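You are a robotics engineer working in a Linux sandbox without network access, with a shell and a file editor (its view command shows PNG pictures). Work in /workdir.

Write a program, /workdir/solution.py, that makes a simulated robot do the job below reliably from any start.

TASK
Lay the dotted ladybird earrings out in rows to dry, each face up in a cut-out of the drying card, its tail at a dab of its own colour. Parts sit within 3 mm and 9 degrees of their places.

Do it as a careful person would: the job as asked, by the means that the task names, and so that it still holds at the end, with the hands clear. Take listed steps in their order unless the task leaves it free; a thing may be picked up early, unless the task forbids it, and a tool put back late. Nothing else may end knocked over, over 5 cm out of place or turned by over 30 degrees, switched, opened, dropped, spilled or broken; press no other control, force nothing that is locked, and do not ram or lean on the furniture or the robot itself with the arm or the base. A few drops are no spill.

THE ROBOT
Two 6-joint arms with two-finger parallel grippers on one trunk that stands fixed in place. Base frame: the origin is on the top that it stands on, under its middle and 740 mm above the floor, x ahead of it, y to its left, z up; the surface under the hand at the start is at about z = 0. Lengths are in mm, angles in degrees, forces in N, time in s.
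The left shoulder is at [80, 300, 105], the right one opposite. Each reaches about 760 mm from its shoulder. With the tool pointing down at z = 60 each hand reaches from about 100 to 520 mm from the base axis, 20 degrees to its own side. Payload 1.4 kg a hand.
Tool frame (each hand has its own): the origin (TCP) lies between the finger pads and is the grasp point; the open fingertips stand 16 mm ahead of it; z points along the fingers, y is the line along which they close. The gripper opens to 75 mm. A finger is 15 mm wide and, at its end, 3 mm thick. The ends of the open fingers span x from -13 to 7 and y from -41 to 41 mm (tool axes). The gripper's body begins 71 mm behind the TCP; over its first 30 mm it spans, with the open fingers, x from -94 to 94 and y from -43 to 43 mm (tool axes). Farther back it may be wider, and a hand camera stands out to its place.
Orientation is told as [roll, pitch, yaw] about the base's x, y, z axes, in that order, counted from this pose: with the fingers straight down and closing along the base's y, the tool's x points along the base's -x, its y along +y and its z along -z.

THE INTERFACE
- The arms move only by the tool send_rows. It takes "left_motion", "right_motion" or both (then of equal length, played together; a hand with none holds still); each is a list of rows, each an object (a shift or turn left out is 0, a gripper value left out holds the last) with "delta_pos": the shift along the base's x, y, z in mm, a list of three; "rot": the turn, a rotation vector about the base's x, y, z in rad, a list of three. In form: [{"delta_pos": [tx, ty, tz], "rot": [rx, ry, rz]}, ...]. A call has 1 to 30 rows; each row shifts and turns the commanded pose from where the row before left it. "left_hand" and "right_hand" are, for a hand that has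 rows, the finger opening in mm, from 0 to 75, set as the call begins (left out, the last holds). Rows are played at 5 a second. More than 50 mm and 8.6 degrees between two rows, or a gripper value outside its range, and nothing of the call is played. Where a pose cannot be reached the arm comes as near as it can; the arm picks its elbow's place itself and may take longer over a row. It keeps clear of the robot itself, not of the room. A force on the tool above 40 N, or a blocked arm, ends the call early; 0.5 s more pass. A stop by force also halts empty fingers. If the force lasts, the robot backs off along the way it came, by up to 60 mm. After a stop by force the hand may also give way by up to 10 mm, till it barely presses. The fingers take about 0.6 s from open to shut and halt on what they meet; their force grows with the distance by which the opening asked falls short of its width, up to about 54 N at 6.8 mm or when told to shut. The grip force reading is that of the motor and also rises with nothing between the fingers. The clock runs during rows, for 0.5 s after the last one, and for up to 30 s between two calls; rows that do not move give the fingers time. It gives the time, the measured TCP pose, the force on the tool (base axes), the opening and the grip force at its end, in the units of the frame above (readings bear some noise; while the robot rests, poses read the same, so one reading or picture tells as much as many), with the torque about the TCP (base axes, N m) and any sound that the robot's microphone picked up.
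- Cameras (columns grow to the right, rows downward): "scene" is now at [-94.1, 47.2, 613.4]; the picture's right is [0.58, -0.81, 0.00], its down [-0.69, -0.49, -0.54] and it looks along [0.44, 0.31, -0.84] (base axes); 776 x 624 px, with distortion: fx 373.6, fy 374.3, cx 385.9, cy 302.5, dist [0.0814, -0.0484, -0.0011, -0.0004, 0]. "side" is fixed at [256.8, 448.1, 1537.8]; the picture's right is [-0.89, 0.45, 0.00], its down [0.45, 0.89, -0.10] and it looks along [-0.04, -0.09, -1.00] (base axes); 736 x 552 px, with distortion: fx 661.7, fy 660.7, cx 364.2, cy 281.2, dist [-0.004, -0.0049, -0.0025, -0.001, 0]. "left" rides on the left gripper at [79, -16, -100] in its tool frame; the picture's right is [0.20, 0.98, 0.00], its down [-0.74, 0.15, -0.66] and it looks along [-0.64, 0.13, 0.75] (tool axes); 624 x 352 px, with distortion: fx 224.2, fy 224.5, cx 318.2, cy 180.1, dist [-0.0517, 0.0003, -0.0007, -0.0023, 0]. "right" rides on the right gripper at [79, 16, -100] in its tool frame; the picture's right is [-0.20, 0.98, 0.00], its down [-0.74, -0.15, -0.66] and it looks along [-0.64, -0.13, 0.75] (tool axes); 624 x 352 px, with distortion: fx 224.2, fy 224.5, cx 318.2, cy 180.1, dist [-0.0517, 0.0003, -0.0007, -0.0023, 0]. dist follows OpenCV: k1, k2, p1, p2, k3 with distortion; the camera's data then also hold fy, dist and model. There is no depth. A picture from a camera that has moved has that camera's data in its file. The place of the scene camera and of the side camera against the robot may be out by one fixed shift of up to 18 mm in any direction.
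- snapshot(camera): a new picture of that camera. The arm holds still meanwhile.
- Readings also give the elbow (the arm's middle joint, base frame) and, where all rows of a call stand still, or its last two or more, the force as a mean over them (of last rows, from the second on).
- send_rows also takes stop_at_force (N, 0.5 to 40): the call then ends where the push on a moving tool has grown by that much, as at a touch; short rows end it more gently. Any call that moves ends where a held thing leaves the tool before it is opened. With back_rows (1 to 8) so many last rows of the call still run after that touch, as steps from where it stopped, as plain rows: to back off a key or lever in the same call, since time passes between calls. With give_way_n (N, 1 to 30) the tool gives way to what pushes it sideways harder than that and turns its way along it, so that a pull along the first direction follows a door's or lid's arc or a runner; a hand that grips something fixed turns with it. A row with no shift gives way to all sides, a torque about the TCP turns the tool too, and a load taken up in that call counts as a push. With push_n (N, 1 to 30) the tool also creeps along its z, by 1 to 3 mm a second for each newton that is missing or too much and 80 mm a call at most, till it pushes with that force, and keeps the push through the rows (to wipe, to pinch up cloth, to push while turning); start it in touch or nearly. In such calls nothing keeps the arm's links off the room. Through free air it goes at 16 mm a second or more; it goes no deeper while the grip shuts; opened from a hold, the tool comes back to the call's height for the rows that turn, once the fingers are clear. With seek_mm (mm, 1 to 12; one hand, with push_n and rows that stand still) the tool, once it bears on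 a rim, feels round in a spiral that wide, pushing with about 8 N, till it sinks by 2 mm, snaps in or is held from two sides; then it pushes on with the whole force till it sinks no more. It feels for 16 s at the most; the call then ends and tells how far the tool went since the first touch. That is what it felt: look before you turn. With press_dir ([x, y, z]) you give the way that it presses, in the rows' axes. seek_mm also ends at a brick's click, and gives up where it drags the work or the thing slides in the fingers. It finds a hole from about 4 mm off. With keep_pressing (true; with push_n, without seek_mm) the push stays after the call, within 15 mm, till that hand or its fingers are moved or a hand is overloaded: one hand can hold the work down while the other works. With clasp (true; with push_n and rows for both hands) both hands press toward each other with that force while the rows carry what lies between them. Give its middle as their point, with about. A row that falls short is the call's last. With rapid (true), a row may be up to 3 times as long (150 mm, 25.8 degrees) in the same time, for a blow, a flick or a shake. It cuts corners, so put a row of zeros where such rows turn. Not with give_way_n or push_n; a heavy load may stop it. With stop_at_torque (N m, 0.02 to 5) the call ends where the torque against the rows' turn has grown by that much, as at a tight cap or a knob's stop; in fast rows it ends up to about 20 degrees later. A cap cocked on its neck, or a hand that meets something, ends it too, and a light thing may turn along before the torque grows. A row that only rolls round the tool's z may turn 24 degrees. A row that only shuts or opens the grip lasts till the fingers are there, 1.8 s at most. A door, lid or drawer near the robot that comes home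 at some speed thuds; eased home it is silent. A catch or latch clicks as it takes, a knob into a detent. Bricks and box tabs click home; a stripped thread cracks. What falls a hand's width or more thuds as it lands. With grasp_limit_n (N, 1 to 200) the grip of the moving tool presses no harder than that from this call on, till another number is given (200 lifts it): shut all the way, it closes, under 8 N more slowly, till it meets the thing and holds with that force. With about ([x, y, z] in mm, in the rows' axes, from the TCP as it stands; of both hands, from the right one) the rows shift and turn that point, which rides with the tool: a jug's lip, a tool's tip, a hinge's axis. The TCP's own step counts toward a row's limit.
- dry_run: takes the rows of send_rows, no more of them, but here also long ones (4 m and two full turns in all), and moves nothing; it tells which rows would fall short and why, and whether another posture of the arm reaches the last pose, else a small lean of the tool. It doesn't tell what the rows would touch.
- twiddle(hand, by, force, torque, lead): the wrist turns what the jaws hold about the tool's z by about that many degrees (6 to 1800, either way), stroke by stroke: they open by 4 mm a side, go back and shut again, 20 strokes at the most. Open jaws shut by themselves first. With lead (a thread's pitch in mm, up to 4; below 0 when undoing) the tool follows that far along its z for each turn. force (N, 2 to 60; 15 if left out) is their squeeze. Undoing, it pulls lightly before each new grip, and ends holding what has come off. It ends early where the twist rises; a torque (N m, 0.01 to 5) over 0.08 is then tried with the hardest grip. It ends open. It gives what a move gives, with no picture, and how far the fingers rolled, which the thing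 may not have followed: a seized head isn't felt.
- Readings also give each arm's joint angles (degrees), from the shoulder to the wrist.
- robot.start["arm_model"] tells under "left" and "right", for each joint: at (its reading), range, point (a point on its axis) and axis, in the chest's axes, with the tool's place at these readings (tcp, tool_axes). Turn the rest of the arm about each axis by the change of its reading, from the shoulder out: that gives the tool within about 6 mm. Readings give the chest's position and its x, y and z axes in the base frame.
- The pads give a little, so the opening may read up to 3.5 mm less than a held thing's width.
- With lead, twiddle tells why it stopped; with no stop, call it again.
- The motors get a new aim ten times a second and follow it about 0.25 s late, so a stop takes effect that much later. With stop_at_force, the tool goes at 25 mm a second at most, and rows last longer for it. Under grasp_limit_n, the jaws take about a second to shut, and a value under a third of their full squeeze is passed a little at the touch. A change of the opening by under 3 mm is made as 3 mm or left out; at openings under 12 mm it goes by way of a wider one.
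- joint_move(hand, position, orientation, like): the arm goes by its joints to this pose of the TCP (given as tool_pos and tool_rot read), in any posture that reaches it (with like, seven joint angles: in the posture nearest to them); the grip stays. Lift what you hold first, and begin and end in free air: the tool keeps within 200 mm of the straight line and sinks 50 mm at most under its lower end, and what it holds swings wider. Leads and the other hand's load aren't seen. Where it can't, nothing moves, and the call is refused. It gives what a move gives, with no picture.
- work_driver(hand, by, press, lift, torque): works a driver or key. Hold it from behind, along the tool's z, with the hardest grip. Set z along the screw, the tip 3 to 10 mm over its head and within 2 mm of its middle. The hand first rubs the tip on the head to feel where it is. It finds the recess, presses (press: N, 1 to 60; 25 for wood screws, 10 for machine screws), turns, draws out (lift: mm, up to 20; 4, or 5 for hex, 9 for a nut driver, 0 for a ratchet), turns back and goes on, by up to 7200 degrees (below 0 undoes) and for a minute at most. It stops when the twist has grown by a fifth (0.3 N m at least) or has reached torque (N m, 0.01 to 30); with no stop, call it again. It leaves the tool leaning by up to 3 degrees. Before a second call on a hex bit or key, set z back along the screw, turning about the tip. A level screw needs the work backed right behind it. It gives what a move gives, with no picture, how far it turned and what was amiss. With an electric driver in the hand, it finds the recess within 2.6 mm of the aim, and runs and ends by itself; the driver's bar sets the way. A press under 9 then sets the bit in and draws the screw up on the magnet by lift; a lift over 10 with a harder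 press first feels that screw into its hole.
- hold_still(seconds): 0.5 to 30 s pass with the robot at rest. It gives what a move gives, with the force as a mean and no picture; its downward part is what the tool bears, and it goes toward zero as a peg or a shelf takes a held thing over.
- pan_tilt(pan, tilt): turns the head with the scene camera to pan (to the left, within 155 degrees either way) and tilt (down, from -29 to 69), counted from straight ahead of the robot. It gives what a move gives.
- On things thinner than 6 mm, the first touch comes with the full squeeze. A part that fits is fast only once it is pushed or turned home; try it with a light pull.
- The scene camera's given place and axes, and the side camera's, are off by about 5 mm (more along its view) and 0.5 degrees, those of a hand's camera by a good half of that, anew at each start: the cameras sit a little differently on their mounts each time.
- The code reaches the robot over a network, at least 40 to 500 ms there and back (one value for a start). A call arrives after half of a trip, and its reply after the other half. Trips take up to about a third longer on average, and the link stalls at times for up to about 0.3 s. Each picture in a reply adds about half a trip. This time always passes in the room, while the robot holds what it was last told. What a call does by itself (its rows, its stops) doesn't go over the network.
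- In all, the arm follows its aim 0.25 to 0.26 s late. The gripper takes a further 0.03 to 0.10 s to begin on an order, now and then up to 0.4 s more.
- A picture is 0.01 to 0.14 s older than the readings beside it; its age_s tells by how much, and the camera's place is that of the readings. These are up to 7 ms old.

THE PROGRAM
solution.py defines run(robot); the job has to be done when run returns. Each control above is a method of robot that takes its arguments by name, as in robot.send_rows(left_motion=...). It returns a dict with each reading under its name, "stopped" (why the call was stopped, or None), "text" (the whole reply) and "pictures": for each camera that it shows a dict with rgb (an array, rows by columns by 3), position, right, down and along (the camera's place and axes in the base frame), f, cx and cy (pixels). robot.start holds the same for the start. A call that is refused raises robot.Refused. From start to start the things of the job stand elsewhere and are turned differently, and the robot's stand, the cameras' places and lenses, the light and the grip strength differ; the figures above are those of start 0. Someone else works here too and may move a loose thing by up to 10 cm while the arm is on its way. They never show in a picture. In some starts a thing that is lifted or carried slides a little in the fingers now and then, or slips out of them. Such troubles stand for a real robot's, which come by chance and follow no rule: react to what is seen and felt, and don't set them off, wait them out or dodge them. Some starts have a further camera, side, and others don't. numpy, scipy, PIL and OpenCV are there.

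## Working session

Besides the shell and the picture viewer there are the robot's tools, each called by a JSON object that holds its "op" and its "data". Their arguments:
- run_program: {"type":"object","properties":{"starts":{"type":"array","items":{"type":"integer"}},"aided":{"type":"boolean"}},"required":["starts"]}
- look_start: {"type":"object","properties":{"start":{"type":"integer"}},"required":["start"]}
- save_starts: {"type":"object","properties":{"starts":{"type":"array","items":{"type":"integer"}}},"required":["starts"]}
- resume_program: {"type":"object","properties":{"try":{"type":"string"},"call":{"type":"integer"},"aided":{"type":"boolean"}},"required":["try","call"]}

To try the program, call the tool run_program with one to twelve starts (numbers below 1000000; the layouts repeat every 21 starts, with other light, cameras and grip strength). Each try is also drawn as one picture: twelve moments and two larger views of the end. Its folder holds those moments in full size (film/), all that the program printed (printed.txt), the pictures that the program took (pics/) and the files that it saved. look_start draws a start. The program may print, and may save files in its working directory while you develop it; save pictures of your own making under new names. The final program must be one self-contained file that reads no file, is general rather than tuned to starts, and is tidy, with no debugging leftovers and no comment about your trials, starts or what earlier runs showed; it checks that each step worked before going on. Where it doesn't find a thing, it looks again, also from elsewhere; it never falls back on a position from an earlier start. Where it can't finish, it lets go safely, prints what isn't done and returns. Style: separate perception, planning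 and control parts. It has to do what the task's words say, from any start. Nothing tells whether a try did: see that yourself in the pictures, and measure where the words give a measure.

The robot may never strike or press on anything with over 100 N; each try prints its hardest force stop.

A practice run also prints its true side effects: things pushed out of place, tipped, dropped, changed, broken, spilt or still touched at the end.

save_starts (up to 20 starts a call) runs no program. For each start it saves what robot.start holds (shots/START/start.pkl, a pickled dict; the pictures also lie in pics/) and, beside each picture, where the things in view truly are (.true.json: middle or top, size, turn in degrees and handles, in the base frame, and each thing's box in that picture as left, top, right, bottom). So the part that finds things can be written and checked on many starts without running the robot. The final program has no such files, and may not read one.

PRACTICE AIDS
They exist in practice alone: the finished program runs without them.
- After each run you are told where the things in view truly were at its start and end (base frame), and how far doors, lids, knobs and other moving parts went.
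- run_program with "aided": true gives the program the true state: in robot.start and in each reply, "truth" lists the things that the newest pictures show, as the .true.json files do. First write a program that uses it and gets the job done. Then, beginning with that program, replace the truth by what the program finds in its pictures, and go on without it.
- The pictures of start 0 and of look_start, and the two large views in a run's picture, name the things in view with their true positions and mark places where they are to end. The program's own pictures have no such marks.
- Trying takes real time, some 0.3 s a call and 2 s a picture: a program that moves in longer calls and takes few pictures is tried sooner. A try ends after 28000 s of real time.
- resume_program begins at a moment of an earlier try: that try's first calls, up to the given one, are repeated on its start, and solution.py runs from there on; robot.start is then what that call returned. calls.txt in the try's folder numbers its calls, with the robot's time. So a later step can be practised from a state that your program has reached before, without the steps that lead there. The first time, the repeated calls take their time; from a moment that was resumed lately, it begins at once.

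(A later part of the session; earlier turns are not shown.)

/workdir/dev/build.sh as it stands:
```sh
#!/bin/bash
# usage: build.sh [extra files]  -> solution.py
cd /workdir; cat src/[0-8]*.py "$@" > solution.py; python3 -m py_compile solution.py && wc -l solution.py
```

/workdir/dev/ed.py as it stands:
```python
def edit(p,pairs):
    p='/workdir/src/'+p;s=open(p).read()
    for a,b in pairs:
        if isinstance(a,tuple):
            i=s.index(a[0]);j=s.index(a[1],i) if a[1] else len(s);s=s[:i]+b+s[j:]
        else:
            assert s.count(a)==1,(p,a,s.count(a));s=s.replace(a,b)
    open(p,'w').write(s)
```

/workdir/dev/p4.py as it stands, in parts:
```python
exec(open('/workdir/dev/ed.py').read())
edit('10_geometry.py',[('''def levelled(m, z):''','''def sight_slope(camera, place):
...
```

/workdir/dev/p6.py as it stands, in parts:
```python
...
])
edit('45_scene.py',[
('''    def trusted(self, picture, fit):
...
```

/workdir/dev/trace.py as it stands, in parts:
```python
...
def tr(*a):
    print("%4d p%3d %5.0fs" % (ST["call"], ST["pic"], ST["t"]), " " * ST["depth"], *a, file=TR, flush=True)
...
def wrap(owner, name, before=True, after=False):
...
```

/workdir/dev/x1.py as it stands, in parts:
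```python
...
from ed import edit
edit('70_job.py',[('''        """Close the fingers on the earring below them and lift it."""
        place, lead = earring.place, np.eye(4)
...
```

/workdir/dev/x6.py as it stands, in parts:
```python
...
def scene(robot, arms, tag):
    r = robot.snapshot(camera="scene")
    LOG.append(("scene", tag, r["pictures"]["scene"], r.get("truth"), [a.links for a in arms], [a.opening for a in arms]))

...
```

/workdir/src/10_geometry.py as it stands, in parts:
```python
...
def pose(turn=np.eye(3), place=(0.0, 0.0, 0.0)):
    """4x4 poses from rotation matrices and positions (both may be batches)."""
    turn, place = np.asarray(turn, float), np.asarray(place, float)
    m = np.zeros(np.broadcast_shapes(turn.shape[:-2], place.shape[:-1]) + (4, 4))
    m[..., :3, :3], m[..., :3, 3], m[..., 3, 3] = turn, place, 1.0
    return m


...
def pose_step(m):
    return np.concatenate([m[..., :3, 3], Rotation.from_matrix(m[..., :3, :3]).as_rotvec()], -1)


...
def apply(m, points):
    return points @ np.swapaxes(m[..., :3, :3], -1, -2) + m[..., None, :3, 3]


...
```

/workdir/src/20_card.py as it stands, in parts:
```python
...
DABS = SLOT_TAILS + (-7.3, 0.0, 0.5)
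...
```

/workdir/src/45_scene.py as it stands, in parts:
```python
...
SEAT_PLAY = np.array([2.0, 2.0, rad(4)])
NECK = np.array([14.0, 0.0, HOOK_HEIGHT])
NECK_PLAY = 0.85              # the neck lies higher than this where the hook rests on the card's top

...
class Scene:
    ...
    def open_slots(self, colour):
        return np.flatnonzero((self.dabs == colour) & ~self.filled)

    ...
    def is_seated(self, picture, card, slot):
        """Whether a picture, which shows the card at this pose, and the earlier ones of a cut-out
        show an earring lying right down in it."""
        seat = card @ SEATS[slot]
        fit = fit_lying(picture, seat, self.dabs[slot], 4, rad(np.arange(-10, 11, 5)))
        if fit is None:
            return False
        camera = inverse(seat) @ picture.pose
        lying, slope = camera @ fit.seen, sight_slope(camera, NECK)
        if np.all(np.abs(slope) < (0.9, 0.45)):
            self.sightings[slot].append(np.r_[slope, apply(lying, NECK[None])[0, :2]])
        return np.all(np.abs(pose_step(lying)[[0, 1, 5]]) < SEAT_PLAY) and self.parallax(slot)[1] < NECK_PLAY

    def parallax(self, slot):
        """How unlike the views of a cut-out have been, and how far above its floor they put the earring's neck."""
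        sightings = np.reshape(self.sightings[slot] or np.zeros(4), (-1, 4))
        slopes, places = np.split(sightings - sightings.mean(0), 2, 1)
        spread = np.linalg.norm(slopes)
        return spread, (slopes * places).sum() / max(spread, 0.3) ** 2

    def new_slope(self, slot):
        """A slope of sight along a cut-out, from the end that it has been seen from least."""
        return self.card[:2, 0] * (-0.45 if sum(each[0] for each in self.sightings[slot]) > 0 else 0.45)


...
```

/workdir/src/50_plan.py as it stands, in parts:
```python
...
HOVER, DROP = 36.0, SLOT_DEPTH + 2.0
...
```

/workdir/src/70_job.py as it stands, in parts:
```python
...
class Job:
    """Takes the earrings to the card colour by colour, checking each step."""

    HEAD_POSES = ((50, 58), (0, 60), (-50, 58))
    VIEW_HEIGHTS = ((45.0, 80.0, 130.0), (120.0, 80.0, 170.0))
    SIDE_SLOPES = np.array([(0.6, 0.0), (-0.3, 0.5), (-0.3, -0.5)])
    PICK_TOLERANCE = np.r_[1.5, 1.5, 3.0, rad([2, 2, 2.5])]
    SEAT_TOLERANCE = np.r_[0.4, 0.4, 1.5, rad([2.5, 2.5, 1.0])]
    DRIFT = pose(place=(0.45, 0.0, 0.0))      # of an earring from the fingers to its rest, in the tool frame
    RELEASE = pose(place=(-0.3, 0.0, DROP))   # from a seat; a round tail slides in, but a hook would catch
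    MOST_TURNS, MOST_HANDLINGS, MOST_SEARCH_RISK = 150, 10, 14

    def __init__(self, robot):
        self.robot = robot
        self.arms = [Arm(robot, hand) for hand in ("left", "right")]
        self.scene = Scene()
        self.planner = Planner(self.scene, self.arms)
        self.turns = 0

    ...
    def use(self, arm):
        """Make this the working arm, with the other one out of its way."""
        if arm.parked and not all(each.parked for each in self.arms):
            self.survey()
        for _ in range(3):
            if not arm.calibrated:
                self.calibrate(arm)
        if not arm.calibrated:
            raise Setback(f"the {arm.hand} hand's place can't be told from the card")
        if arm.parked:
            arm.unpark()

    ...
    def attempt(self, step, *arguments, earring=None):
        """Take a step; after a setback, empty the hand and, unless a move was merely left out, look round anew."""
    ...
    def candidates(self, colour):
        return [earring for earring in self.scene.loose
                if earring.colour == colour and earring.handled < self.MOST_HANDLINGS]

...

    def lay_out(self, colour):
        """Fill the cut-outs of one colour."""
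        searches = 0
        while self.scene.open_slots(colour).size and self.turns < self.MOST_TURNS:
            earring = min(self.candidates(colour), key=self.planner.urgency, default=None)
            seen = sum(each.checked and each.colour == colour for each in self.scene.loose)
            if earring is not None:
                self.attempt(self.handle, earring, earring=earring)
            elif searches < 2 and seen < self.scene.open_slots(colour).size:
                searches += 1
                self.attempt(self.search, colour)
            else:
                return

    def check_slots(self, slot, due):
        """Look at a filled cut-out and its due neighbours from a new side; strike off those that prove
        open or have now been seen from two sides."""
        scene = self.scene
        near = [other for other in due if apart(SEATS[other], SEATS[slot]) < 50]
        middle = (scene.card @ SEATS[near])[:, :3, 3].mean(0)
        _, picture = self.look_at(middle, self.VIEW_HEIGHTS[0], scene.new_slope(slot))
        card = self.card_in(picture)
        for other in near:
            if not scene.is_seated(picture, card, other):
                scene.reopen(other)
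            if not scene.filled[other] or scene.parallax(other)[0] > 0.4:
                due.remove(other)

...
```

```bash
cd /workdir; cat >> dev/parstat.py <<'E'
for lim in (0.65,0.7,0.75,0.8):
    print(lim,[(run,k) for run,k,how,L in finals if how=='end' and any(x[2]>=lim for x in L)])
E
python3 dev/parstat.py | tail -4 | cut -c1-400
python3 - <<'E'
exec(open('/workdir/dev/ed.py').read())
edit('45_scene.py',[("NECK_PLAY = 0.85              #","NECK_PLAY = 0.75              #"),
('''        show an earring lying right down in it."""''','''        show an earring lying right down in it. Once a hook has shown on the edge, later views don't count."""'''),
("        if np.all(np.abs(slope) < (0.9, 0.45)):","        if np.all(np.abs(slope) < (0.9, 0.45)) and self.parallax(slot)[1] < NECK_PLAY:")])
edit('70_job.py',[(('    def lay_out(self, colour):','    def check_slots('),'''    def lay_out(self, colour):
        """Fill the cut-outs of one colour; give up after two searches that bring no progress."""
        searches = np.zeros(len(DABS) + 1, int)       # by the number of cut-outs that were open
        while (wanted := self.scene.open_slots(colour).size) and self.turns < self.MOST_TURNS:
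            earring = min(self.candidates(colour), key=self.planner.urgency, default=None)
            seen = sum(each.checked and each.colour == colour for each in self.scene.loose)
            if earring is not None:
                self.attempt(self.handle, earring, earring=earring)
            elif searches[wanted] < 2 and seen < wanted:
                searches[wanted] += 1
                self.attempt(self.search, colour)
            else:
                return

'''),
("MOST_TURNS, MOST_HANDLINGS, MOST_SEARCH_RISK = 150, 10, 14","MOST_ROUNDS, MOST_TURNS, MOST_HANDLINGS, MOST_SEARCH_RISK = 4, 200, 10, 14"),
("        for _ in range(3):\n            for earring in self.scene.loose:","        for _ in range(self.MOST_ROUNDS):\n            for earring in self.scene.loose:")])
E
python3 --version; grep -c ":=" src/*.py; diff -u dev/old/src_v12/70_job.py src/70_job.py; diff -u dev/old/src_v12/45_scene.py src/45_scene.py
cat > dev/force_edge.py <<'E'


# ---- development only: two earrings are let go too far toward the hook's end ----
wrap(Job, "look_again")
_seat, SEATED = Job.seat, []
def seat_(self, arm, e, slot):
    SEATED.append(slot)
    off = {2: 1.6, 5: 1.3, 9: 1.9, 13: 1.5}.get(len(SEATED), -0.3)
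    self.RELEASE = pose(place=(off, 0.0, DROP))
    if off > 0: tr("FORCED edge", slot, off)
    return _seat(self, arm, e, slot)
Job.seat = seat_
E
dev/build.sh dev/trace.py dev/force_edge.py
```

```text
0.65 [('024_start45', 12), ('024_start45', 13), ('024_start45', 15), ('024_start61', 1), ('024_start61', 2), ('029_start137', 12), ('038_start182', 10)]
0.7 [('024_start45', 13), ('029_start137', 12), ('038_start182', 10)]
0.75 [('024_start45', 13), ('029_start137', 12), ('038_start182', 10)]
0.8 [('024_start45', 13), ('038_start182', 10)]
Python 3.13.15
src/00_head.py:0
src/10_geometry.py:0
src/15_hand.py:0
src/20_card.py:0
src/30_earring.py:0
src/35_room.py:0
src/40_model.py:0
src/45_scene.py:0
src/50_plan.py:0
src/60_control.py:0
src/70_job.py:1
--- dev/old/src_v12/70_job.py	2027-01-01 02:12:32.409007782 +0000
+++ src/70_job.py	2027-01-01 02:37:29.286445601 +0000
@@ -9,11 +9,12 @@
 
     HEAD_POSES = ((50, 58), (0, 60), (-50, 58))
     VIEW_HEIGHTS = ((45.0, 80.0, 130.0), (120.0, 80.0, 170.0))
+    SIDE_SLOPES = np.array([(0.6, 0.0), (-0.3, 0.5), (-0.3, -0.5)])
     PICK_TOLERANCE = np.r_[1.5, 1.5, 3.0, rad([2, 2, 2.5])]
     SEAT_TOLERANCE = np.r_[0.4, 0.4, 1.5, rad([2.5, 2.5, 1.0])]
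     DRIFT = pose(place=(0.45, 0.0, 0.0))      # of an earring from the fingers to its rest, in the tool frame
     RELEASE = pose(place=(-0.3, 0.0, DROP))   # from a seat; a round tail slides in, but a hook would catch
-    MOST_TURNS, MOST_HANDLINGS = 150, 10
+    MOST_ROUNDS, MOST_TURNS, MOST_HANDLINGS, MOST_SEARCH_RISK = 4, 200, 10, 14
 
     def __init__(self, robot):
         self.robot = robot
@@ -78,9 +79,19 @@
             if self.scene.find_earring(picture, earring):
                 return
         self.scene.loose.remove(earring)
-        self.scene.false_spots.append(earring.place)
+        self.scene.false_spots.append(earring)
         self.scene.scan(picture, earring.place[:3, 3])
 
+    def look_again(self, spot):
+        """Look at a struck-off spot from the sides, as glare can hide a hook, and list it if it is an earring."""
+        for slope in self.SIDE_SLOPES:
+            with suppress(Unreachable):
+                _, picture = self.look_at(spot.place[:3, 3], self.VIEW_HEIGHTS[0], slope, self.MOST_SEARCH_RISK)
+                if self.scene.find_earring(picture, spot):
+                    self.scene.false_spots.remove(spot)
+                    self.scene.loose.append(spot)
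+                    return
+
     def card_in(self, picture, held=None):
         """The card's pose in a hand's picture, where it has to be near its last place."""
         before, card = self.scene.card, self.scene.track_card(picture, held)
@@ -317,27 +328,30 @@
     def search(self, colour):
         """Look for a missing earring with the scene camera, then with the hands."""
         self.survey()
+        for spot in self.scene.false_spots[::-1]:
+            if spot.colour == colour and not self.candidates(colour):
+                self.look_again(spot)
         for points in self.planner.lookouts():
             while len(points) and not self.candidates(colour):
                 place = self.planner.next_lookout(points)
                 distances = np.linalg.norm(points - place, axis=1)
                 done = distances < 30
                 with suppress(Unreachable):
-                    arm, picture = self.look_at(place, self.VIEW_HEIGHTS[1], most_risk=14)
+                    arm, picture = self.look_at(place, self.VIEW_HEIGHTS[1], most_risk=self.MOST_SEARCH_RISK)
                     self.scene.scan(picture, place)
                     done |= (distances < 125) & self.planner.in_sight(arm, picture.pose, points)
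                 points = points[~done]
 
     def lay_out(self, colour):
-        """Fill the cut-outs of one colour."""
-        searches = 0
-        while self.scene.open_slots(colour).size and self.turns < self.MOST_TURNS:
+        """Fill the cut-outs of one colour; give up after two searches that bring no progress."""
+        searches = np.zeros(len(DABS) + 1, int)       # by the number of cut-outs that were open
+        while (wanted := self.scene.open_slots(colour).size) and self.turns < self.MOST_TURNS:
             earring = min(self.candidates(colour), key=self.planner.urgency, default=None)
             seen = sum(each.checked and each.colour == colour for each in self.scene.loose)
             if earring is not None:
                 self.attempt(self.handle, earring, earring=earring)
-            elif searches < 2 and seen < self.scene.open_slots(colour).size:
-                searches += 1
+            elif searches[wanted] < 2 and seen < wanted:
+                searches[wanted] += 1
                 self.attempt(self.search, colour)
             else:
                 return
@@ -372,7 +386,7 @@
             arm.park()
         self.survey([first])
         self.attempt(self.use, min(self.arms, key=lambda arm: apart(pose(place=arm.kinematics.base), self.scene.card)))
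-        for _ in range(3):
+        for _ in range(self.MOST_ROUNDS):
             for earring in self.scene.loose:
                 earring.handled = min(earring.handled, self.MOST_HANDLINGS - 4)
             for colour in range(len(COLOURS)):
--- dev/old/src_v12/45_scene.py	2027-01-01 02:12:32.408954262 +0000
+++ src/45_scene.py	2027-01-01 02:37:29.285094132 +0000
@@ -7,7 +7,7 @@
 SEATS = pose(place=SLOT_TAILS + (12.15, 0.0, -SLOT_DEPTH))
 SEAT_PLAY = np.array([2.0, 2.0, rad(4)])
 NECK = np.array([14.0, 0.0, HOOK_HEIGHT])
-NECK_PLAY = 0.85              # the neck lies higher than this where the hook rests on the card's top
+NECK_PLAY = 0.75              # the neck lies higher than this where the hook rests on the card's top
 
 
 @dataclass(eq=False)
@@ -99,7 +99,7 @@
         """List the spots on the table that no known earring accounts for."""
         for place, colour in spots:
             here = flat_pose(*place[:2], 0.0)
-            listed = np.array([*self.others(), *self.false_spots]).reshape(-1, 4, 4)
+            listed = np.array([*self.others(), *(spot.place for spot in self.false_spots)]).reshape(-1, 4, 4)
             if self.room.is_table(place) and self.from_card(place)[0] > 4 and np.all(apart(listed, here) > 20):
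                 self.loose.append(Earring(here, int(colour)))
 
@@ -174,14 +174,14 @@
 
     def is_seated(self, picture, card, slot):
         """Whether a picture, which shows the card at this pose, and the earlier ones of a cut-out
-        show an earring lying right down in it."""
+        show an earring lying right down in it. Once a hook has shown on the edge, later views don't count."""
         seat = card @ SEATS[slot]
         fit = fit_lying(picture, seat, self.dabs[slot], 4, rad(np.arange(-10, 11, 5)))
         if fit is None:
             return False
         camera = inverse(seat) @ picture.pose
         lying, slope = camera @ fit.seen, sight_slope(camera, NECK)
-        if np.all(np.abs(slope) < (0.9, 0.45)):
+        if np.all(np.abs(slope) < (0.9, 0.45)) and self.parallax(slot)[1] < NECK_PLAY:
             self.sightings[slot].append(np.r_[slope, apply(lying, NECK[None])[0, :2]])
         return np.all(np.abs(pose_step(lying)[[0, 1, 5]]) < SEAT_PLAY) and self.parallax(slot)[1] < NECK_PLAY
 
2362 solution.py
```

{"op": "run_program", "data": {"starts": [206,196,194], "aided": true}}

```text
start 206: the program ran to its end; ended at 1632 s after 863 calls; force stops 0; side effects: none; picture: runs/039_start206/film.png
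truly, at the start (base frame, mm): drying card middle [215.0, 235.0, 6.0], turned 86.0 degrees; red ladybird earring middle [250.0, 4.0, 5.0], turned -22.0 degrees; red ladybird earring middle [166.0, -68.0, 5.0], turned -129.0 degrees; yellow ladybird earring middle [403.0, 553.0, 5.0], turned 30.0 degrees; yellow ladybird earring middle [305.0, 624.0, 5.0], turned 49.0 degrees; green ladybird earring middle [35.0, 89.0, 5.0], turned 28.0 degrees; green ladybird earring middle [292.0, 551.0, 5.0], turned -7.0 degrees; white ladybird earring middle [507.0, 25.0, 5.0], turned -72.0 degrees; white ladybird earring middle [363.0, 635.0, 5.0], turned 179.0 degrees; green ladybird earring middle [449.0, -40.0, 5.0], turned 153.0 degrees; green ladybird earring middle [99.0, 465.0, 5.0], turned -70.0 degrees; white ladybird earring middle [342.0, -41.0, 5.0], turned 151.0 degrees; white ladybird earring middle [368.0, 390.0, 5.0], turned -162.0 degrees; red ladybird earring middle [278.0, -99.0, 5.0], turned 103.0 degrees; red ladybird earring middle [347.0, 85.0, 5.0], turned -170.0 degrees; yellow ladybird earring middle [388.0, 487.0, 5.0], turned -108.0 degrees
truly, at the end (base frame, mm): drying card middle [215.0, 235.0, 6.0], turned 86.0 degrees; red ladybird earring middle [161.0, 148.0, 13.0], turned 86.0 degrees; red ladybird earring middle [249.0, 287.0, 13.0], turned 85.0 degrees; yellow ladybird earring middle [254.0, 359.0, 13.0], turned 86.0 degrees; yellow ladybird earring middle [166.0, 220.0, 13.0], turned 85.0 degrees; green ladybird earring middle [237.0, 107.0, 13.0], turned 86.0 degrees; green ladybird earring middle [169.0, 256.0, 13.0], turned 86.0 degrees; white ladybird earring middle [174.0, 328.0, 13.0], turned 86.0 degrees; white ladybird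 earring middle [176.0, 363.0, 13.0], turned 86.0 degrees; green ladybird earring middle [172.0, 293.0, 13.0], turned 86.0 degrees; green ladybird earring middle [239.0, 143.0, 13.0], turned 86.0 degrees; white ladybird earring middle [240.0, 179.0, 13.0], turned 86.0 degrees; white ladybird earring middle [245.0, 215.0, 13.0], turned 85.0 degrees; red ladybird earring middle [245.0, 250.0, 13.0], turned 86.0 degrees; red ladybird earring middle [159.0, 112.0, 13.0], turned 85.0 degrees; yellow ladybird earring middle [250.0, 322.0, 13.0], turned 86.0 degrees
All earrings lie in their cut-outs.
calls 863 pics 250 real 1086 s cpu 81 {'pick': 22, 'drag': 1, 'seat': 18, 'put_down': 4, 'empty_hand': 0, 'search': 5, 'calibrate': 1}

start 196: the program ran to its end; ended at 1205 s after 804 calls; force stops 0; side effects: none; picture: runs/039_start196/film.png
truly, at the start (base frame, mm): drying card middle [261.0, 342.0, 6.0], turned -90.0 degrees; red ladybird earring middle [293.0, 141.0, 5.0], turned -120.0 degrees; red ladybird earring middle [127.0, 219.0, 5.0], turned -77.0 degrees; yellow ladybird earring middle [354.0, 682.0, 5.0], turned -107.0 degrees; yellow ladybird earring middle [157.0, 606.0, 5.0], turned 170.0 degrees; green ladybird earring middle [89.0, 110.0, 5.0], turned -25.0 degrees; green ladybird earring middle [277.0, 634.0, 5.0], turned 29.0 degrees; white ladybird earring middle [389.0, 149.0, 5.0], turned 1.0 degrees; white ladybird earring middle [430.0, 581.0, 5.0], turned -93.0 degrees; green ladybird earring middle [449.0, 39.0, 5.0], turned 95.0 degrees; green ladybird earring middle [21.0, 433.0, 5.0], turned -5.0 degrees; white ladybird earring middle [393.0, 34.0, 5.0], turned 172.0 degrees; white ladybird earring middle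 [355.0, 556.0, 5.0], turned -63.0 degrees; red ladybird earring middle [165.0, 107.0, 5.0], turned 139.0 degrees; red ladybird earring middle [435.0, 130.0, 5.0], turned -158.0 degrees; yellow ladybird earring middle [425.0, 454.0, 5.0], turned 178.0 degrees
truly, at the end (base frame, mm): drying card middle [261.0, 342.0, 6.0], turned -90.0 degrees; red ladybird earring middle [231.0, 288.0, 13.0], turned -89.0 degrees; red ladybird earring middle [309.0, 431.0, 13.0], turned -91.0 degrees; yellow ladybird earring middle [309.0, 396.0, 13.0], turned -89.0 degrees; yellow ladybird earring middle [232.0, 216.0, 13.0], turned -89.0 degrees; green ladybird earring middle [230.0, 468.0, 13.0], turned -90.0 degrees; green ladybird earring middle [311.0, 289.0, 13.0], turned -89.0 degrees; white ladybird earring middle [230.0, 395.0, 13.0], turned -90.0 degrees; white ladybird earring middle [232.0, 360.0, 13.0], turned -90.0 degrees; green ladybird earring middle [310.0, 324.0, 13.0], turned -90.0 degrees; green ladybird earring middle [231.0, 432.0, 13.0], turned -90.0 degrees; white ladybird earring middle [310.0, 216.0, 13.0], turned -90.0 degrees; white ladybird earring middle [308.0, 252.0, 13.0], turned -89.0 degrees; red ladybird earring middle [233.0, 324.0, 13.0], turned -90.0 degrees; red ladybird earring middle [309.0, 469.0, 13.0], turned -89.0 degrees; yellow ladybird earring middle [309.0, 360.0, 13.0], turned -89.0 degrees
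All earrings lie in their cut-outs.
calls 804 pics 236 real 852 s cpu 54 {'pick': 24, 'drag': 1, 'seat': 20, 'put_down': 6, 'empty_hand': 1, 'search': 0, 'calibrate': 1}

start 194: the program ran to its end; ended at 1244 s after 809 calls; force stops 0; side effects: none; picture: runs/039_start194/film.png
truly, at the start (base frame, mm): drying card middle [244.0, 61.0, 6.0], turned -93.0 degrees; red ladybird earring middle [240.0, -197.0, 5.0], turned -135.0 degrees; red ladybird earring middle [156.0, -241.0, 5.0], turned 43.0 degrees; yellow ladybird earring middle [359.0, 342.0, 5.0], turned -66.0 degrees; yellow ladybird earring middle [283.0, 400.0, 5.0], turned 9.0 degrees; green ladybird earring middle [82.0, -99.0, 5.0], turned 20.0 degrees; green ladybird earring middle [270.0, 330.0, 5.0], turned -56.0 degrees; white ladybird earring middle [402.0, -76.0, 5.0], turned -96.0 degrees; white ladybird earring middle [359.0, 392.0, 5.0], turned 64.0 degrees; green ladybird earring middle [382.0, -305.0, 5.0], turned -29.0 degrees; green ladybird earring middle [198.0, 320.0, 5.0], turned 56.0 degrees; white ladybird earring middle [269.0, -265.0, 5.0], turned 176.0 degrees; white ladybird earring middle [381.0, 183.0, 5.0], turned -69.0 degrees; red ladybird earring middle [204.0, -317.0, 5.0], turned -87.0 degrees; red ladybird earring middle [316.0, -157.0, 5.0], turned -133.0 degrees; yellow ladybird earring middle [340.0, 273.0, 5.0], turned -35.0 degrees
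truly, at the end (base frame, mm): drying card middle [244.0, 61.0, 6.0], turned -93.0 degrees; red ladybird earring middle [297.0, 148.0, 13.0], turned -93.0 degrees; red ladybird earring middle [211.0, 9.0, 13.0], turned -93.0 degrees; yellow ladybird earring middle [207.0, -63.0, 13.0], turned -93.0 degrees; yellow ladybird earring middle [210.0, -27.0, 13.0], turned -94.0 degrees; green ladybird earring middle [289.0, 5.0, 13.0], turned -93.0 degrees; green ladybird earring middle [219.0, 152.0, 13.0], turned -93.0 degrees; white ladybird earring middle [285.0, -68.0, 13.0], turned -93.0 degrees; white ladybird earring middle [216.0, 81.0, 13.0], turned -94.0 degrees; green ladybird earring middle [291.0, 41.0, 13.0], turned -93.0 degrees; green ladybird earring middle [223.0, 189.0, 13.0], turned -94.0 degrees; white ladybird earring middle [289.0, -32.0, 15.0], turned -94.0 degrees; white ladybird earring middle [218.0, 117.0, 13.0], turned -93.0 degrees; red ladybird earring middle [214.0, 44.0, 13.0], turned -94.0 degrees; red ladybird earring middle [299.0, 185.0, 13.0], turned -93.0 degrees; yellow ladybird earring middle [293.0, 76.0, 13.0], turned -93.0 degrees
All earrings lie in their cut-outs.
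calls 809 pics 242 real 864 s cpu 68 {'pick': 22, 'drag': 0, 'seat': 17, 'put_down': 3, 'empty_hand': 1, 'search': 0, 'calibrate': 2}
```

```bash
cd /workdir; for s in 206 196 194; do echo == $s; f=runs/039_start$s/trace.txt; for k in $(grep FORCED $f | awk '{print $(NF-1)}' | sort -un); do grep -E "FORCED edge $k |slot $k par| seat .* $k\$" $f | cut -c1-120; echo; done; done
```

```text
== 206
 100 p 29   197s   FORCED edge 1 1.6
 100 p 29   197s   seat left red(250 -1 0 68°) h1 1
 113 p 34   217s    is_seated -> True slot 1 par 0.00 0.00 [[-0.59 -0.11 14.38  0.11]]
 580 p170  1068s   is_seated -> True slot 1 par 0.13 0.65 [[-0.41 -0.06 15.04  0.08]]
 583 p171  1075s   is_seated -> False slot 1 par 0.82 1.52 [[ 0.47  0.11 16.15  0.38]]
 617 p182  1139s    is_seated -> False slot 1 par 0.82 1.52 [[ 0.47  0.11 16.15  0.38]]
 650 p189  1198s   seat left red(140 38 0 72°) h2 1
 661 p193  1216s    is_seated -> True slot 1 par 0.00 0.00 [[-0.42 -0.09 14.18 -0.03]]
 771 p223  1444s   is_seated -> True slot 1 par 0.02 0.01 [[-0.42 -0.07 14.13  0.07]]
 774 p224  1451s   is_seated -> True slot 1 par 0.74 0.32 [[ 0.47  0.11 14.45  0.02]]
 837 p243  1576s   is_seated -> True slot 1 par 0.96 0.37 [[ 0.58  0.02 14.54  0.49]]

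 360 p108   678s   FORCED edge 8 1.9
 360 p108   678s   seat left green(28 111 0 116°) h2 8
 371 p112   696s    is_seated -> True slot 8 par 0.00 0.00 [[ 0.41  0.18 15.76  0.48]]
 602 p177  1116s   is_seated -> False slot 8 par 0.59 1.15 [[-0.42  0.16 14.81  0.37]]
 723 p211  1358s    is_seated -> False slot 8 par 0.59 1.15 [[-0.42  0.16 14.81  0.37]]
 756 p218  1416s   seat left green(360 219 0 47°) h2 8
 765 p221  1433s    is_seated -> True slot 8 par 0.00 0.00 [[-0.42 -0.09 13.53 -0.05]]
 786 p228  1470s   is_seated -> True slot 8 par 0.63 -0.00 [[ 0.46  0.12 13.55 -0.17]]
 850 p247  1604s   is_seated -> True slot 8 par 0.73 0.01 [[-0.41  0.16 13.51 -0.12]]

 486 p144   902s   FORCED edge 10 1.5
 486 p144   902s   seat left white(352 -25 0 -118°) h1 10
 499 p149   921s    is_seated -> True slot 10 par 0.00 0.00 [[-0.43 -0.11 14.96  0.05]]
 605 p178  1123s   is_seated -> True slot 10 par 0.64 0.02 [[ 0.47 -0.09 14.98  0.03]]
 789 p229  1477s   is_seated -> True slot 10 par 0.76 -0.03 [[-0.42  0.16 14.98 -0.12]]
 853 p248  1610s   is_seated -> True slot 10 par 0.93 -0.05 [[ 0.47  0.12 14.93 -0.06]]

 236 p 71   460s   FORCED edge 14 1.3
 236 p 71   460s   seat left yellow(383 496 0 -19°) h1 14
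 250 p 76   482s    is_seated -> True slot 14 par 0.00 0.00 [[-0.31 -0.01 15.16  0.4 ]]
 611 p180  1130s   is_seated -> True slot 14 par 0.55 0.12 [[ 0.46 -0.09 15.25  0.45]]
 792 p230  1481s   is_seated -> True slot 14 par 0.68 0.17 [[-0.43 -0.07 15.07  0.53]]
 859 p250  1618s   is_seated -> True slot 14 par 0.87 0.05 [[ 0.44  0.25 15.15  0.31]]

== 196
 104 p 31   175s   FORCED edge 0 1.6
 104 p 31   175s   seat left red(161 111 0 -131°) h1 0
 117 p 36   192s    is_seated -> False slot 0 par 0.00 0.00 [[ 0.55  0.1  16.23  0.15]]
 131 p 40   212s   seat left red(272 142 0 -30°) h1 0
 224 p 72   332s    is_seated -> False slot 0 par 0.22 1.83 [[ 0.38  0.36 15.8   1.11]]
 227 p 73   338s    is_seated -> False slot 0 par 0.22 1.83 [[ 0.38  0.36 15.8   1.11]]
 230 p 74   342s    is_seated -> False slot 0 par 0.22 1.83 [[ 0.38  0.36 15.8   1.11]]
 310 p 92   466s   seat left red(241 121 0 48°) h2 0
 325 p 98   484s    is_seated -> True slot 0 par 0.00 0.00 [[ 0.73  0.12 13.7  -0.18]]
 703 p208  1048s   is_seated -> True slot 0 par 0.81 0.23 [[-0.41  0.11 13.44  0.05]]
 777 p229  1148s   is_seated -> True slot 0 par 0.94 0.22 [[-0.42  0.11 13.45 -0.01]]

 418 p124   631s   FORCED edge 3 1.9
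 418 p124   631s   seat left yellow(118 523 0 97°) h2 3
 427 p127   644s    is_seated -> True slot 3 par 0.00 0.00 [[ 0.55  0.11 15.97  0.18]]
 706 p209  1051s   is_seated -> False slot 3 par 0.70 1.38 [[-0.42 -0.1  14.65 -0.14]]
 730 p217  1080s    is_seated -> False slot 3 par 0.70 1.38 [[-0.42 -0.1  14.65 -0.14]]
 763 p224  1127s   seat left yellow(119 522 0 119°) h2 3
 774 p228  1142s    is_seated -> True slot 3 par 0.00 0.00 [[ 0.56  0.11 13.21 -0.12]]
 780 p230  1151s   is_seated -> True slot 3 par 0.71 0.15 [[-0.42 -0.1  13.02  0.02]]

 532 p157   795s   FORCED edge 5 1.5
 532 p157   795s   seat left green(270 621 0 119°) h1 5
 545 p162   812s    is_seated -> True slot 5 par 0.00 0.00 [[ 0.55  0.1  14.89  0.07]]
 709 p210  1054s   is_seated -> True slot 5 par 0.70 0.37 [[-0.42 -0.09 14.5   0.14]]
 783 p231  1157s   is_seated -> True slot 5 par 0.82 0.25 [[ 0.55 -0.17 14.85  0.62]]

 264 p 81   395s   FORCED edge 12 1.3
 264 p 81   395s   seat left red(138 541 0 167°) h3 12
 274 p 84   410s    is_seated -> True slot 12 par 0.00 0.00 [[ 0.4   0.1  15.13 -0.01]]
 721 p214  1067s   is_seated -> True slot 12 par 0.59 0.17 [[-0.43  0.11 14.99 -0.02]]
 797 p235  1186s   is_seated -> True slot 12 par 0.66 0.13 [[ 0.35  0.09 15.05  0.16]]

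== 194
 111 p 31   192s   FORCED edge 1 1.6
 111 p 31   192s   seat left red(241 -187 0 -45°) h1 1
 122 p 35   206s    is_seated -> True slot 1 par 0.00 0.00 []
 700 p212  1074s   is_seated -> True slot 1 par 0.00 0.00 [[ 0.58 -0.16 15.59 -0.6 ]]
 703 p213  1080s   is_seated -> False slot 1 par 0.62 1.22 [[-0.3  -0.11 14.52 -0.53]]
 734 p223  1125s    is_seated -> False slot 1 par 0.62 1.22 [[-0.3  -0.11 14.52 -0.53]]
 768 p230  1180s   seat left red(119 99 0 167°) h2 1
 780 p234  1199s    is_seated -> True slot 1 par 0.00 0.00 [[ 0.6   0.1  13.27 -0.04]]
 783 p235  1206s   is_seated -> True slot 1 par 0.66 0.10 [[-0.3  -0.12 13.11  0.2 ]]

 312 p 88   511s   FORCED edge 2 1.3
 312 p 88   511s   seat left yellow(263 253 0 33°) h1 2
 323 p 92   524s    is_seated -> True slot 2 par 0.00 0.00 [[ 0.58  0.1  14.14  0.03]]
 706 p214  1083s   is_seated -> True slot 2 par 0.62 0.28 [[-0.3   0.09 13.9   0.1 ]]
 786 p236  1208s   is_seated -> True slot 2 par 0.72 0.25 [[-0.29  0.09 13.93  0.11]]

 581 p172   909s   FORCED edge 6 1.5
 581 p172   909s   seat right white(279 -253 0 -94°) h1 6
 598 p179   927s    is_seated -> True slot 6 par 0.00 0.00 [[-0.12  0.11 15.08 -0.16]]
 712 p216  1092s   is_seated -> True slot 6 par 0.53 0.44 [[ 0.59 -0.17 15.37 -0.33]]
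 792 p238  1215s   is_seated -> True slot 6 par 0.64 0.49 [[-0.2   0.   14.96 -0.27]]

 460 p134   728s   FORCED edge 8 1.9
 460 p134   728s   seat left green(217 315 0 146°) h1 8
 473 p139   746s    is_seated -> True slot 8 par 0.00 0.00 [[ 0.57 -0.11 15.21  0.44]]
 718 p218  1101s   is_seated -> True slot 8 par 0.63 0.39 [[-0.3   0.1  14.86  0.49]]
 795 p239  1219s   is_seated -> True slot 8 par 0.73 0.37 [[-0.29  0.1  14.91  0.51]]
```

```bash
cd /workdir; cat >> dev/parstat.py <<'E'
def par(V):
    d=V-V.mean(0); sp=np.linalg.norm(d[:,:2]); h=(d[:,:2]*d[:,2:]).sum()/max(sp,.3)**2
    return sp,V[:,2].mean()-14-h*V[:,0].mean(),h
print('=====')
for lim in (0.9,1.0,1.1,1.2,1.3):
    hit=[];n=0
    for run,k,how,L in finals:
        if how!='end' or run.startswith('039'): continue
        n+=1;V=np.array([x[0] for x in L]); P=[par(V[:i+1]) for i in range(len(V))]
        if any(h>.75 or a+h>lim for _,a,h in P): hit.append((run[4:],k,round(float(max(a+h for _,a,h in P)),2)))
    print(lim,len(hit),'of',n,hit if lim>=1.0 else '')
for run,k,how,L in finals:
    if run.startswith('039') or run=='038_start182':
        V=np.array([x[0] for x in L]); P=[par(V[:i+1]) for i in range(len(V))]
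        if max(a+h for _,a,h in P)>.8: print(run,k,how,[round(float(a+h),2) for _,a,h in P])
E
python3 dev/parstat.py | sed -n '/=====/,$p' | cut -c1-600; grep -n "parallax\|sightings" src/*.py dev/trace.py | cut -c1-170
```

```text
=====
0.9 10 of 779 
1.0 6 of 779 [('start45', 13, -0.35), ('start137', 12, 0.5), ('start151', 1, 1.0), ('start155', 8, 1.2), ('start182', 10, 1.77), ('start206', 12, 1.11)]
1.1 5 of 779 [('start45', 13, -0.35), ('start137', 12, 0.5), ('start155', 8, 1.2), ('start182', 10, 1.77), ('start206', 12, 1.11)]
1.2 4 of 779 [('start45', 13, -0.35), ('start137', 12, 0.5), ('start155', 8, 1.2), ('start182', 10, 1.77)]
1.3 3 of 779 [('start45', 13, -0.35), ('start137', 12, 0.5), ('start182', 10, 1.77)]
038_start182 10 end [1.56, 1.77, 1.75, 1.75, 1.74, 1.53]
038_start182 6 end [0.78, 0.83, 0.83, 0.59]
039_start194 1 reseated [1.59, 2.1]
039_start194 8 end [1.21, 1.38, 1.37]
039_start194 6 end [1.08, 1.56, 1.58]
039_start196 0 reseated [2.23]
039_start196 0 reseated [1.8]
039_start196 3 reseated [1.97, 2.59]
039_start196 12 end [1.13, 1.23, 1.17]
039_start196 5 end [0.89, 1.04, 0.95]
039_start206 1 reseated [0.38, 1.69, 2.99]
039_start206 8 reseated [1.76, 2.44]
039_start206 14 end [1.16, 1.31, 1.34, 1.21]
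039_start206 10 end [0.96, 0.99, 0.93, 0.91]
039_start206 12 end [0.66, 1.1]
src/45_scene.py:30:        self.sightings = [[] for _ in DABS]   # for each cut-out: slopes of sight, and where the neck seemed to lie
src/45_scene.py:184:        if np.all(np.abs(slope) < (0.9, 0.45)) and self.parallax(slot)[1] < NECK_PLAY:
src/45_scene.py:185:            self.sightings[slot].append(np.r_[slope, apply(lying, NECK[None])[0, :2]])
src/45_scene.py:186:        return np.all(np.abs(pose_step(lying)[[0, 1, 5]]) < SEAT_PLAY) and self.parallax(slot)[1] < NECK_PLAY
src/45_scene.py:188:    def parallax(self, slot):
src/45_scene.py:190:        sightings = np.reshape(self.sightings[slot] or np.zeros(4), (-1, 4))
src/45_scene.py:191:        slopes, places = np.split(sightings - sightings.mean(0), 2, 1)
src/45_scene.py:197:        return self.card[:2, 0] * (-0.45 if sum(each[0] for each in self.sightings[slot]) > 0 else 0.45)
src/70_job.py:245:        self.scene.sightings[slot].clear()
src/70_job.py:370:            if not scene.filled[other] or scene.parallax(other)[0] > 0.4:
dev/trace.py:42:    r = _is(self, p, card, slot); tr("is_seated ->", r, "slot", slot, "par %.2f %.2f" % self.parallax(slot), np.array(self.sightings[slot][-1:])); return 
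```

```bash
cd /workdir; python3 - <<'E'
exec(open('/workdir/dev/ed.py').read())
edit('45_scene.py',[("NECK_PLAY = 0.75              # the neck lies higher than this where the hook rests on the card's top\n",
"NECK_RISE, NECK_PLAY = 0.75, 1.2      # of a seated earring's neck: upward, and upward plus toward the hook\n"),
("slopes of sight, and where the neck seemed to lie","slopes of sight, and how the neck seemed shifted"),
(("        if np.all(np.abs(slope) < (0.9, 0.45)) and","    def new_slope("),'''        if np.all(np.abs(slope) < (0.9, 0.45)) and not self.hook_on_edge(slot):
            self.sightings[slot].append(np.r_[slope, (apply(lying, NECK[None])[0] - NECK)[:2]])
        return np.all(np.abs(pose_step(lying)[[0, 1, 5]]) < SEAT_PLAY) and not self.hook_on_edge(slot)

    def parallax(self, slot):
        """How unlike the views of a cut-out have been, and how far they put the earring's neck
        above its place and toward the hook's end."""
        sightings = np.reshape(self.sightings[slot] or np.zeros(4), (-1, 4))
        mean = sightings.mean(0)
        slopes, shifts = np.split(sightings - mean, 2, 1)
        spread = np.linalg.norm(slopes)
        height = (slopes * shifts).sum() / max(spread, 0.3) ** 2
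        return spread, height, mean[2] - height * mean[0]

    def hook_on_edge(self, slot):
        """Whether the views of a cut-out show the earring's hook resting on the card's top."""
        _, height, along = self.parallax(slot)
        return height > NECK_RISE or height + along > NECK_PLAY

''')])
s=open('/workdir/dev/trace.py').read().replace('"par %.2f %.2f" % self.parallax(slot)','"par %.2f %.2f %.2f" % self.parallax(slot)');open('/workdir/dev/trace.py','w').write(s)
E
sed -i 's/{2: 1.6, 5: 1.3, 9: 1.9, 13: 1.5}/{2: 1.6, 5: 1.3, 9: 1.9, 13: 1.5, 15: 1.7}/' dev/force_edge.py
dev/build.sh; python3 dev/lint.py; dev/build.sh dev/trace.py dev/force_edge.py
```

```text
2250 solution.py
unused run 2242
[('route', 42), ('pick', 31)]
no doc ['EarringFit', '__init__', '__init__', '__init__', 'hidden', '__init__', 'hidden', '__init__', '__init__', '__init__', 'park', 'carry_out', 'judge', 'aim']
['    def reopen(self, slot):', '            self.scene.reopen(slot)', '                scene.reopen(other)']
2370 solution.py
```

{"op": "run_program", "data": {"starts": [194,199], "aided": true}}

```text
start 194: the program ran to its end; ended at 1401 s after 916 calls; force stops 0; side effects: none; picture: runs/040_start194/film.png
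truly, at the start (base frame, mm): drying card middle [244.0, 61.0, 6.0], turned -93.0 degrees; red ladybird earring middle [240.0, -197.0, 5.0], turned -135.0 degrees; red ladybird earring middle [156.0, -241.0, 5.0], turned 43.0 degrees; yellow ladybird earring middle [359.0, 342.0, 5.0], turned -66.0 degrees; yellow ladybird earring middle [283.0, 400.0, 5.0], turned 9.0 degrees; green ladybird earring middle [82.0, -99.0, 5.0], turned 20.0 degrees; green ladybird earring middle [270.0, 330.0, 5.0], turned -56.0 degrees; white ladybird earring middle [402.0, -76.0, 5.0], turned -96.0 degrees; white ladybird earring middle [359.0, 392.0, 5.0], turned 64.0 degrees; green ladybird earring middle [382.0, -305.0, 5.0], turned -29.0 degrees; green ladybird earring middle [198.0, 320.0, 5.0], turned 56.0 degrees; white ladybird earring middle [269.0, -265.0, 5.0], turned 176.0 degrees; white ladybird earring middle [381.0, 183.0, 5.0], turned -69.0 degrees; red ladybird earring middle [204.0, -317.0, 5.0], turned -87.0 degrees; red ladybird earring middle [316.0, -157.0, 5.0], turned -133.0 degrees; yellow ladybird earring middle [340.0, 273.0, 5.0], turned -35.0 degrees
truly, at the end (base frame, mm): drying card middle [244.0, 61.0, 6.0], turned -93.0 degrees; red ladybird earring middle [299.0, 148.0, 13.0], turned -92.0 degrees; red ladybird earring middle [211.0, 9.0, 13.0], turned -93.0 degrees; yellow ladybird earring middle [207.0, -63.0, 13.0], turned -93.0 degrees; yellow ladybird earring middle [210.0, -26.0, 13.0], turned -94.0 degrees; green ladybird earring middle [289.0, 4.0, 13.0], turned -95.0 degrees; green ladybird earring middle [221.0, 188.0, 13.0], turned -93.0 degrees; white ladybird earring middle [285.0, -67.0, 13.0], turned -93.0 degrees; white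 ladybird earring middle [216.0, 81.0, 13.0], turned -94.0 degrees; green ladybird earring middle [291.0, 39.0, 13.0], turned -93.0 degrees; green ladybird earring middle [219.0, 152.0, 13.0], turned -93.0 degrees; white ladybird earring middle [287.0, -32.0, 13.0], turned -93.0 degrees; white ladybird earring middle [218.0, 117.0, 13.0], turned -93.0 degrees; red ladybird earring middle [213.0, 45.0, 13.0], turned -93.0 degrees; red ladybird earring middle [299.0, 184.0, 13.0], turned -92.0 degrees; yellow ladybird earring middle [293.0, 76.0, 13.0], turned -93.0 degrees
All earrings lie in their cut-outs.
calls 916 pics 268 real 1011 s cpu 79 {'pick': 23, 'drag': 0, 'seat': 20, 'put_down': 5, 'empty_hand': 1, 'search': 0, 'calibrate': 2}

start 199: the program ran to its end; ended at 1898 s after 1189 calls; force stops 0; side effects: none; picture: runs/040_start199/film.png
truly, at the start (base frame, mm): drying card middle [225.0, 410.0, 6.0], turned -90.0 degrees; red ladybird earring middle [254.0, 199.0, 5.0], turned -130.0 degrees; red ladybird earring middle [74.0, 87.0, 5.0], turned 156.0 degrees; yellow ladybird earring middle [215.0, 756.0, 5.0], turned -22.0 degrees; yellow ladybird earring middle [88.0, 620.0, 5.0], turned -106.0 degrees; green ladybird earring middle [129.0, 173.0, 5.0], turned -162.0 degrees; green ladybird earring middle [283.0, 682.0, 5.0], turned -124.0 degrees; white ladybird earring middle [361.0, 294.0, 5.0], turned 4.0 degrees; white ladybird earring middle [389.0, 656.0, 5.0], turned -158.0 degrees; green ladybird earring middle [356.0, 84.0, 5.0], turned -71.0 degrees; green ladybird earring middle [15.0, 446.0, 5.0], turned 113.0 degrees; white ladybird earring middle [176.0, 188.0, 5.0], turned -12.0 degrees; white ladybird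 earring middle [281.0, 610.0, 5.0], turned -58.0 degrees; red ladybird earring middle [227.0, 103.0, 5.0], turned 63.0 degrees; red ladybird earring middle [326.0, 144.0, 5.0], turned 166.0 degrees; yellow ladybird earring middle [357.0, 544.0, 5.0], turned 21.0 degrees
truly, at the end (base frame, mm): drying card middle [225.0, 410.0, 6.0], turned -90.0 degrees; red ladybird earring middle [273.0, 537.0, 13.0], turned -89.0 degrees; red ladybird earring middle [274.0, 501.0, 13.0], turned -90.0 degrees; yellow ladybird earring middle [195.0, 320.0, 13.0], turned -89.0 degrees; yellow ladybird earring middle [272.0, 427.0, 13.0], turned -90.0 degrees; green ladybird earring middle [196.0, 500.0, 13.0], turned -90.0 degrees; green ladybird earring middle [273.0, 357.0, 13.0], turned -91.0 degrees; white ladybird earring middle [195.0, 464.0, 13.0], turned -91.0 degrees; white ladybird earring middle [273.0, 320.0, 13.0], turned -90.0 degrees; green ladybird earring middle [272.0, 392.0, 13.0], turned -91.0 degrees; green ladybird earring middle [195.0, 536.0, 13.0], turned -90.0 degrees; white ladybird earring middle [195.0, 428.0, 13.0], turned -90.0 degrees; white ladybird earring middle [273.0, 284.0, 13.0], turned -90.0 degrees; red ladybird earring middle [194.0, 392.0, 13.0], turned -90.0 degrees; red ladybird earring middle [195.0, 356.0, 13.0], turned -90.0 degrees; yellow ladybird earring middle [274.0, 464.0, 13.0], turned -89.0 degrees
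All earrings lie in their cut-outs.
calls 1189 pics 344 real 1429 s cpu 102 {'pick': 31, 'drag': 1, 'seat': 28, 'put_down': 11, 'empty_hand': 4, 'search': 0, 'calibrate': 1}
```

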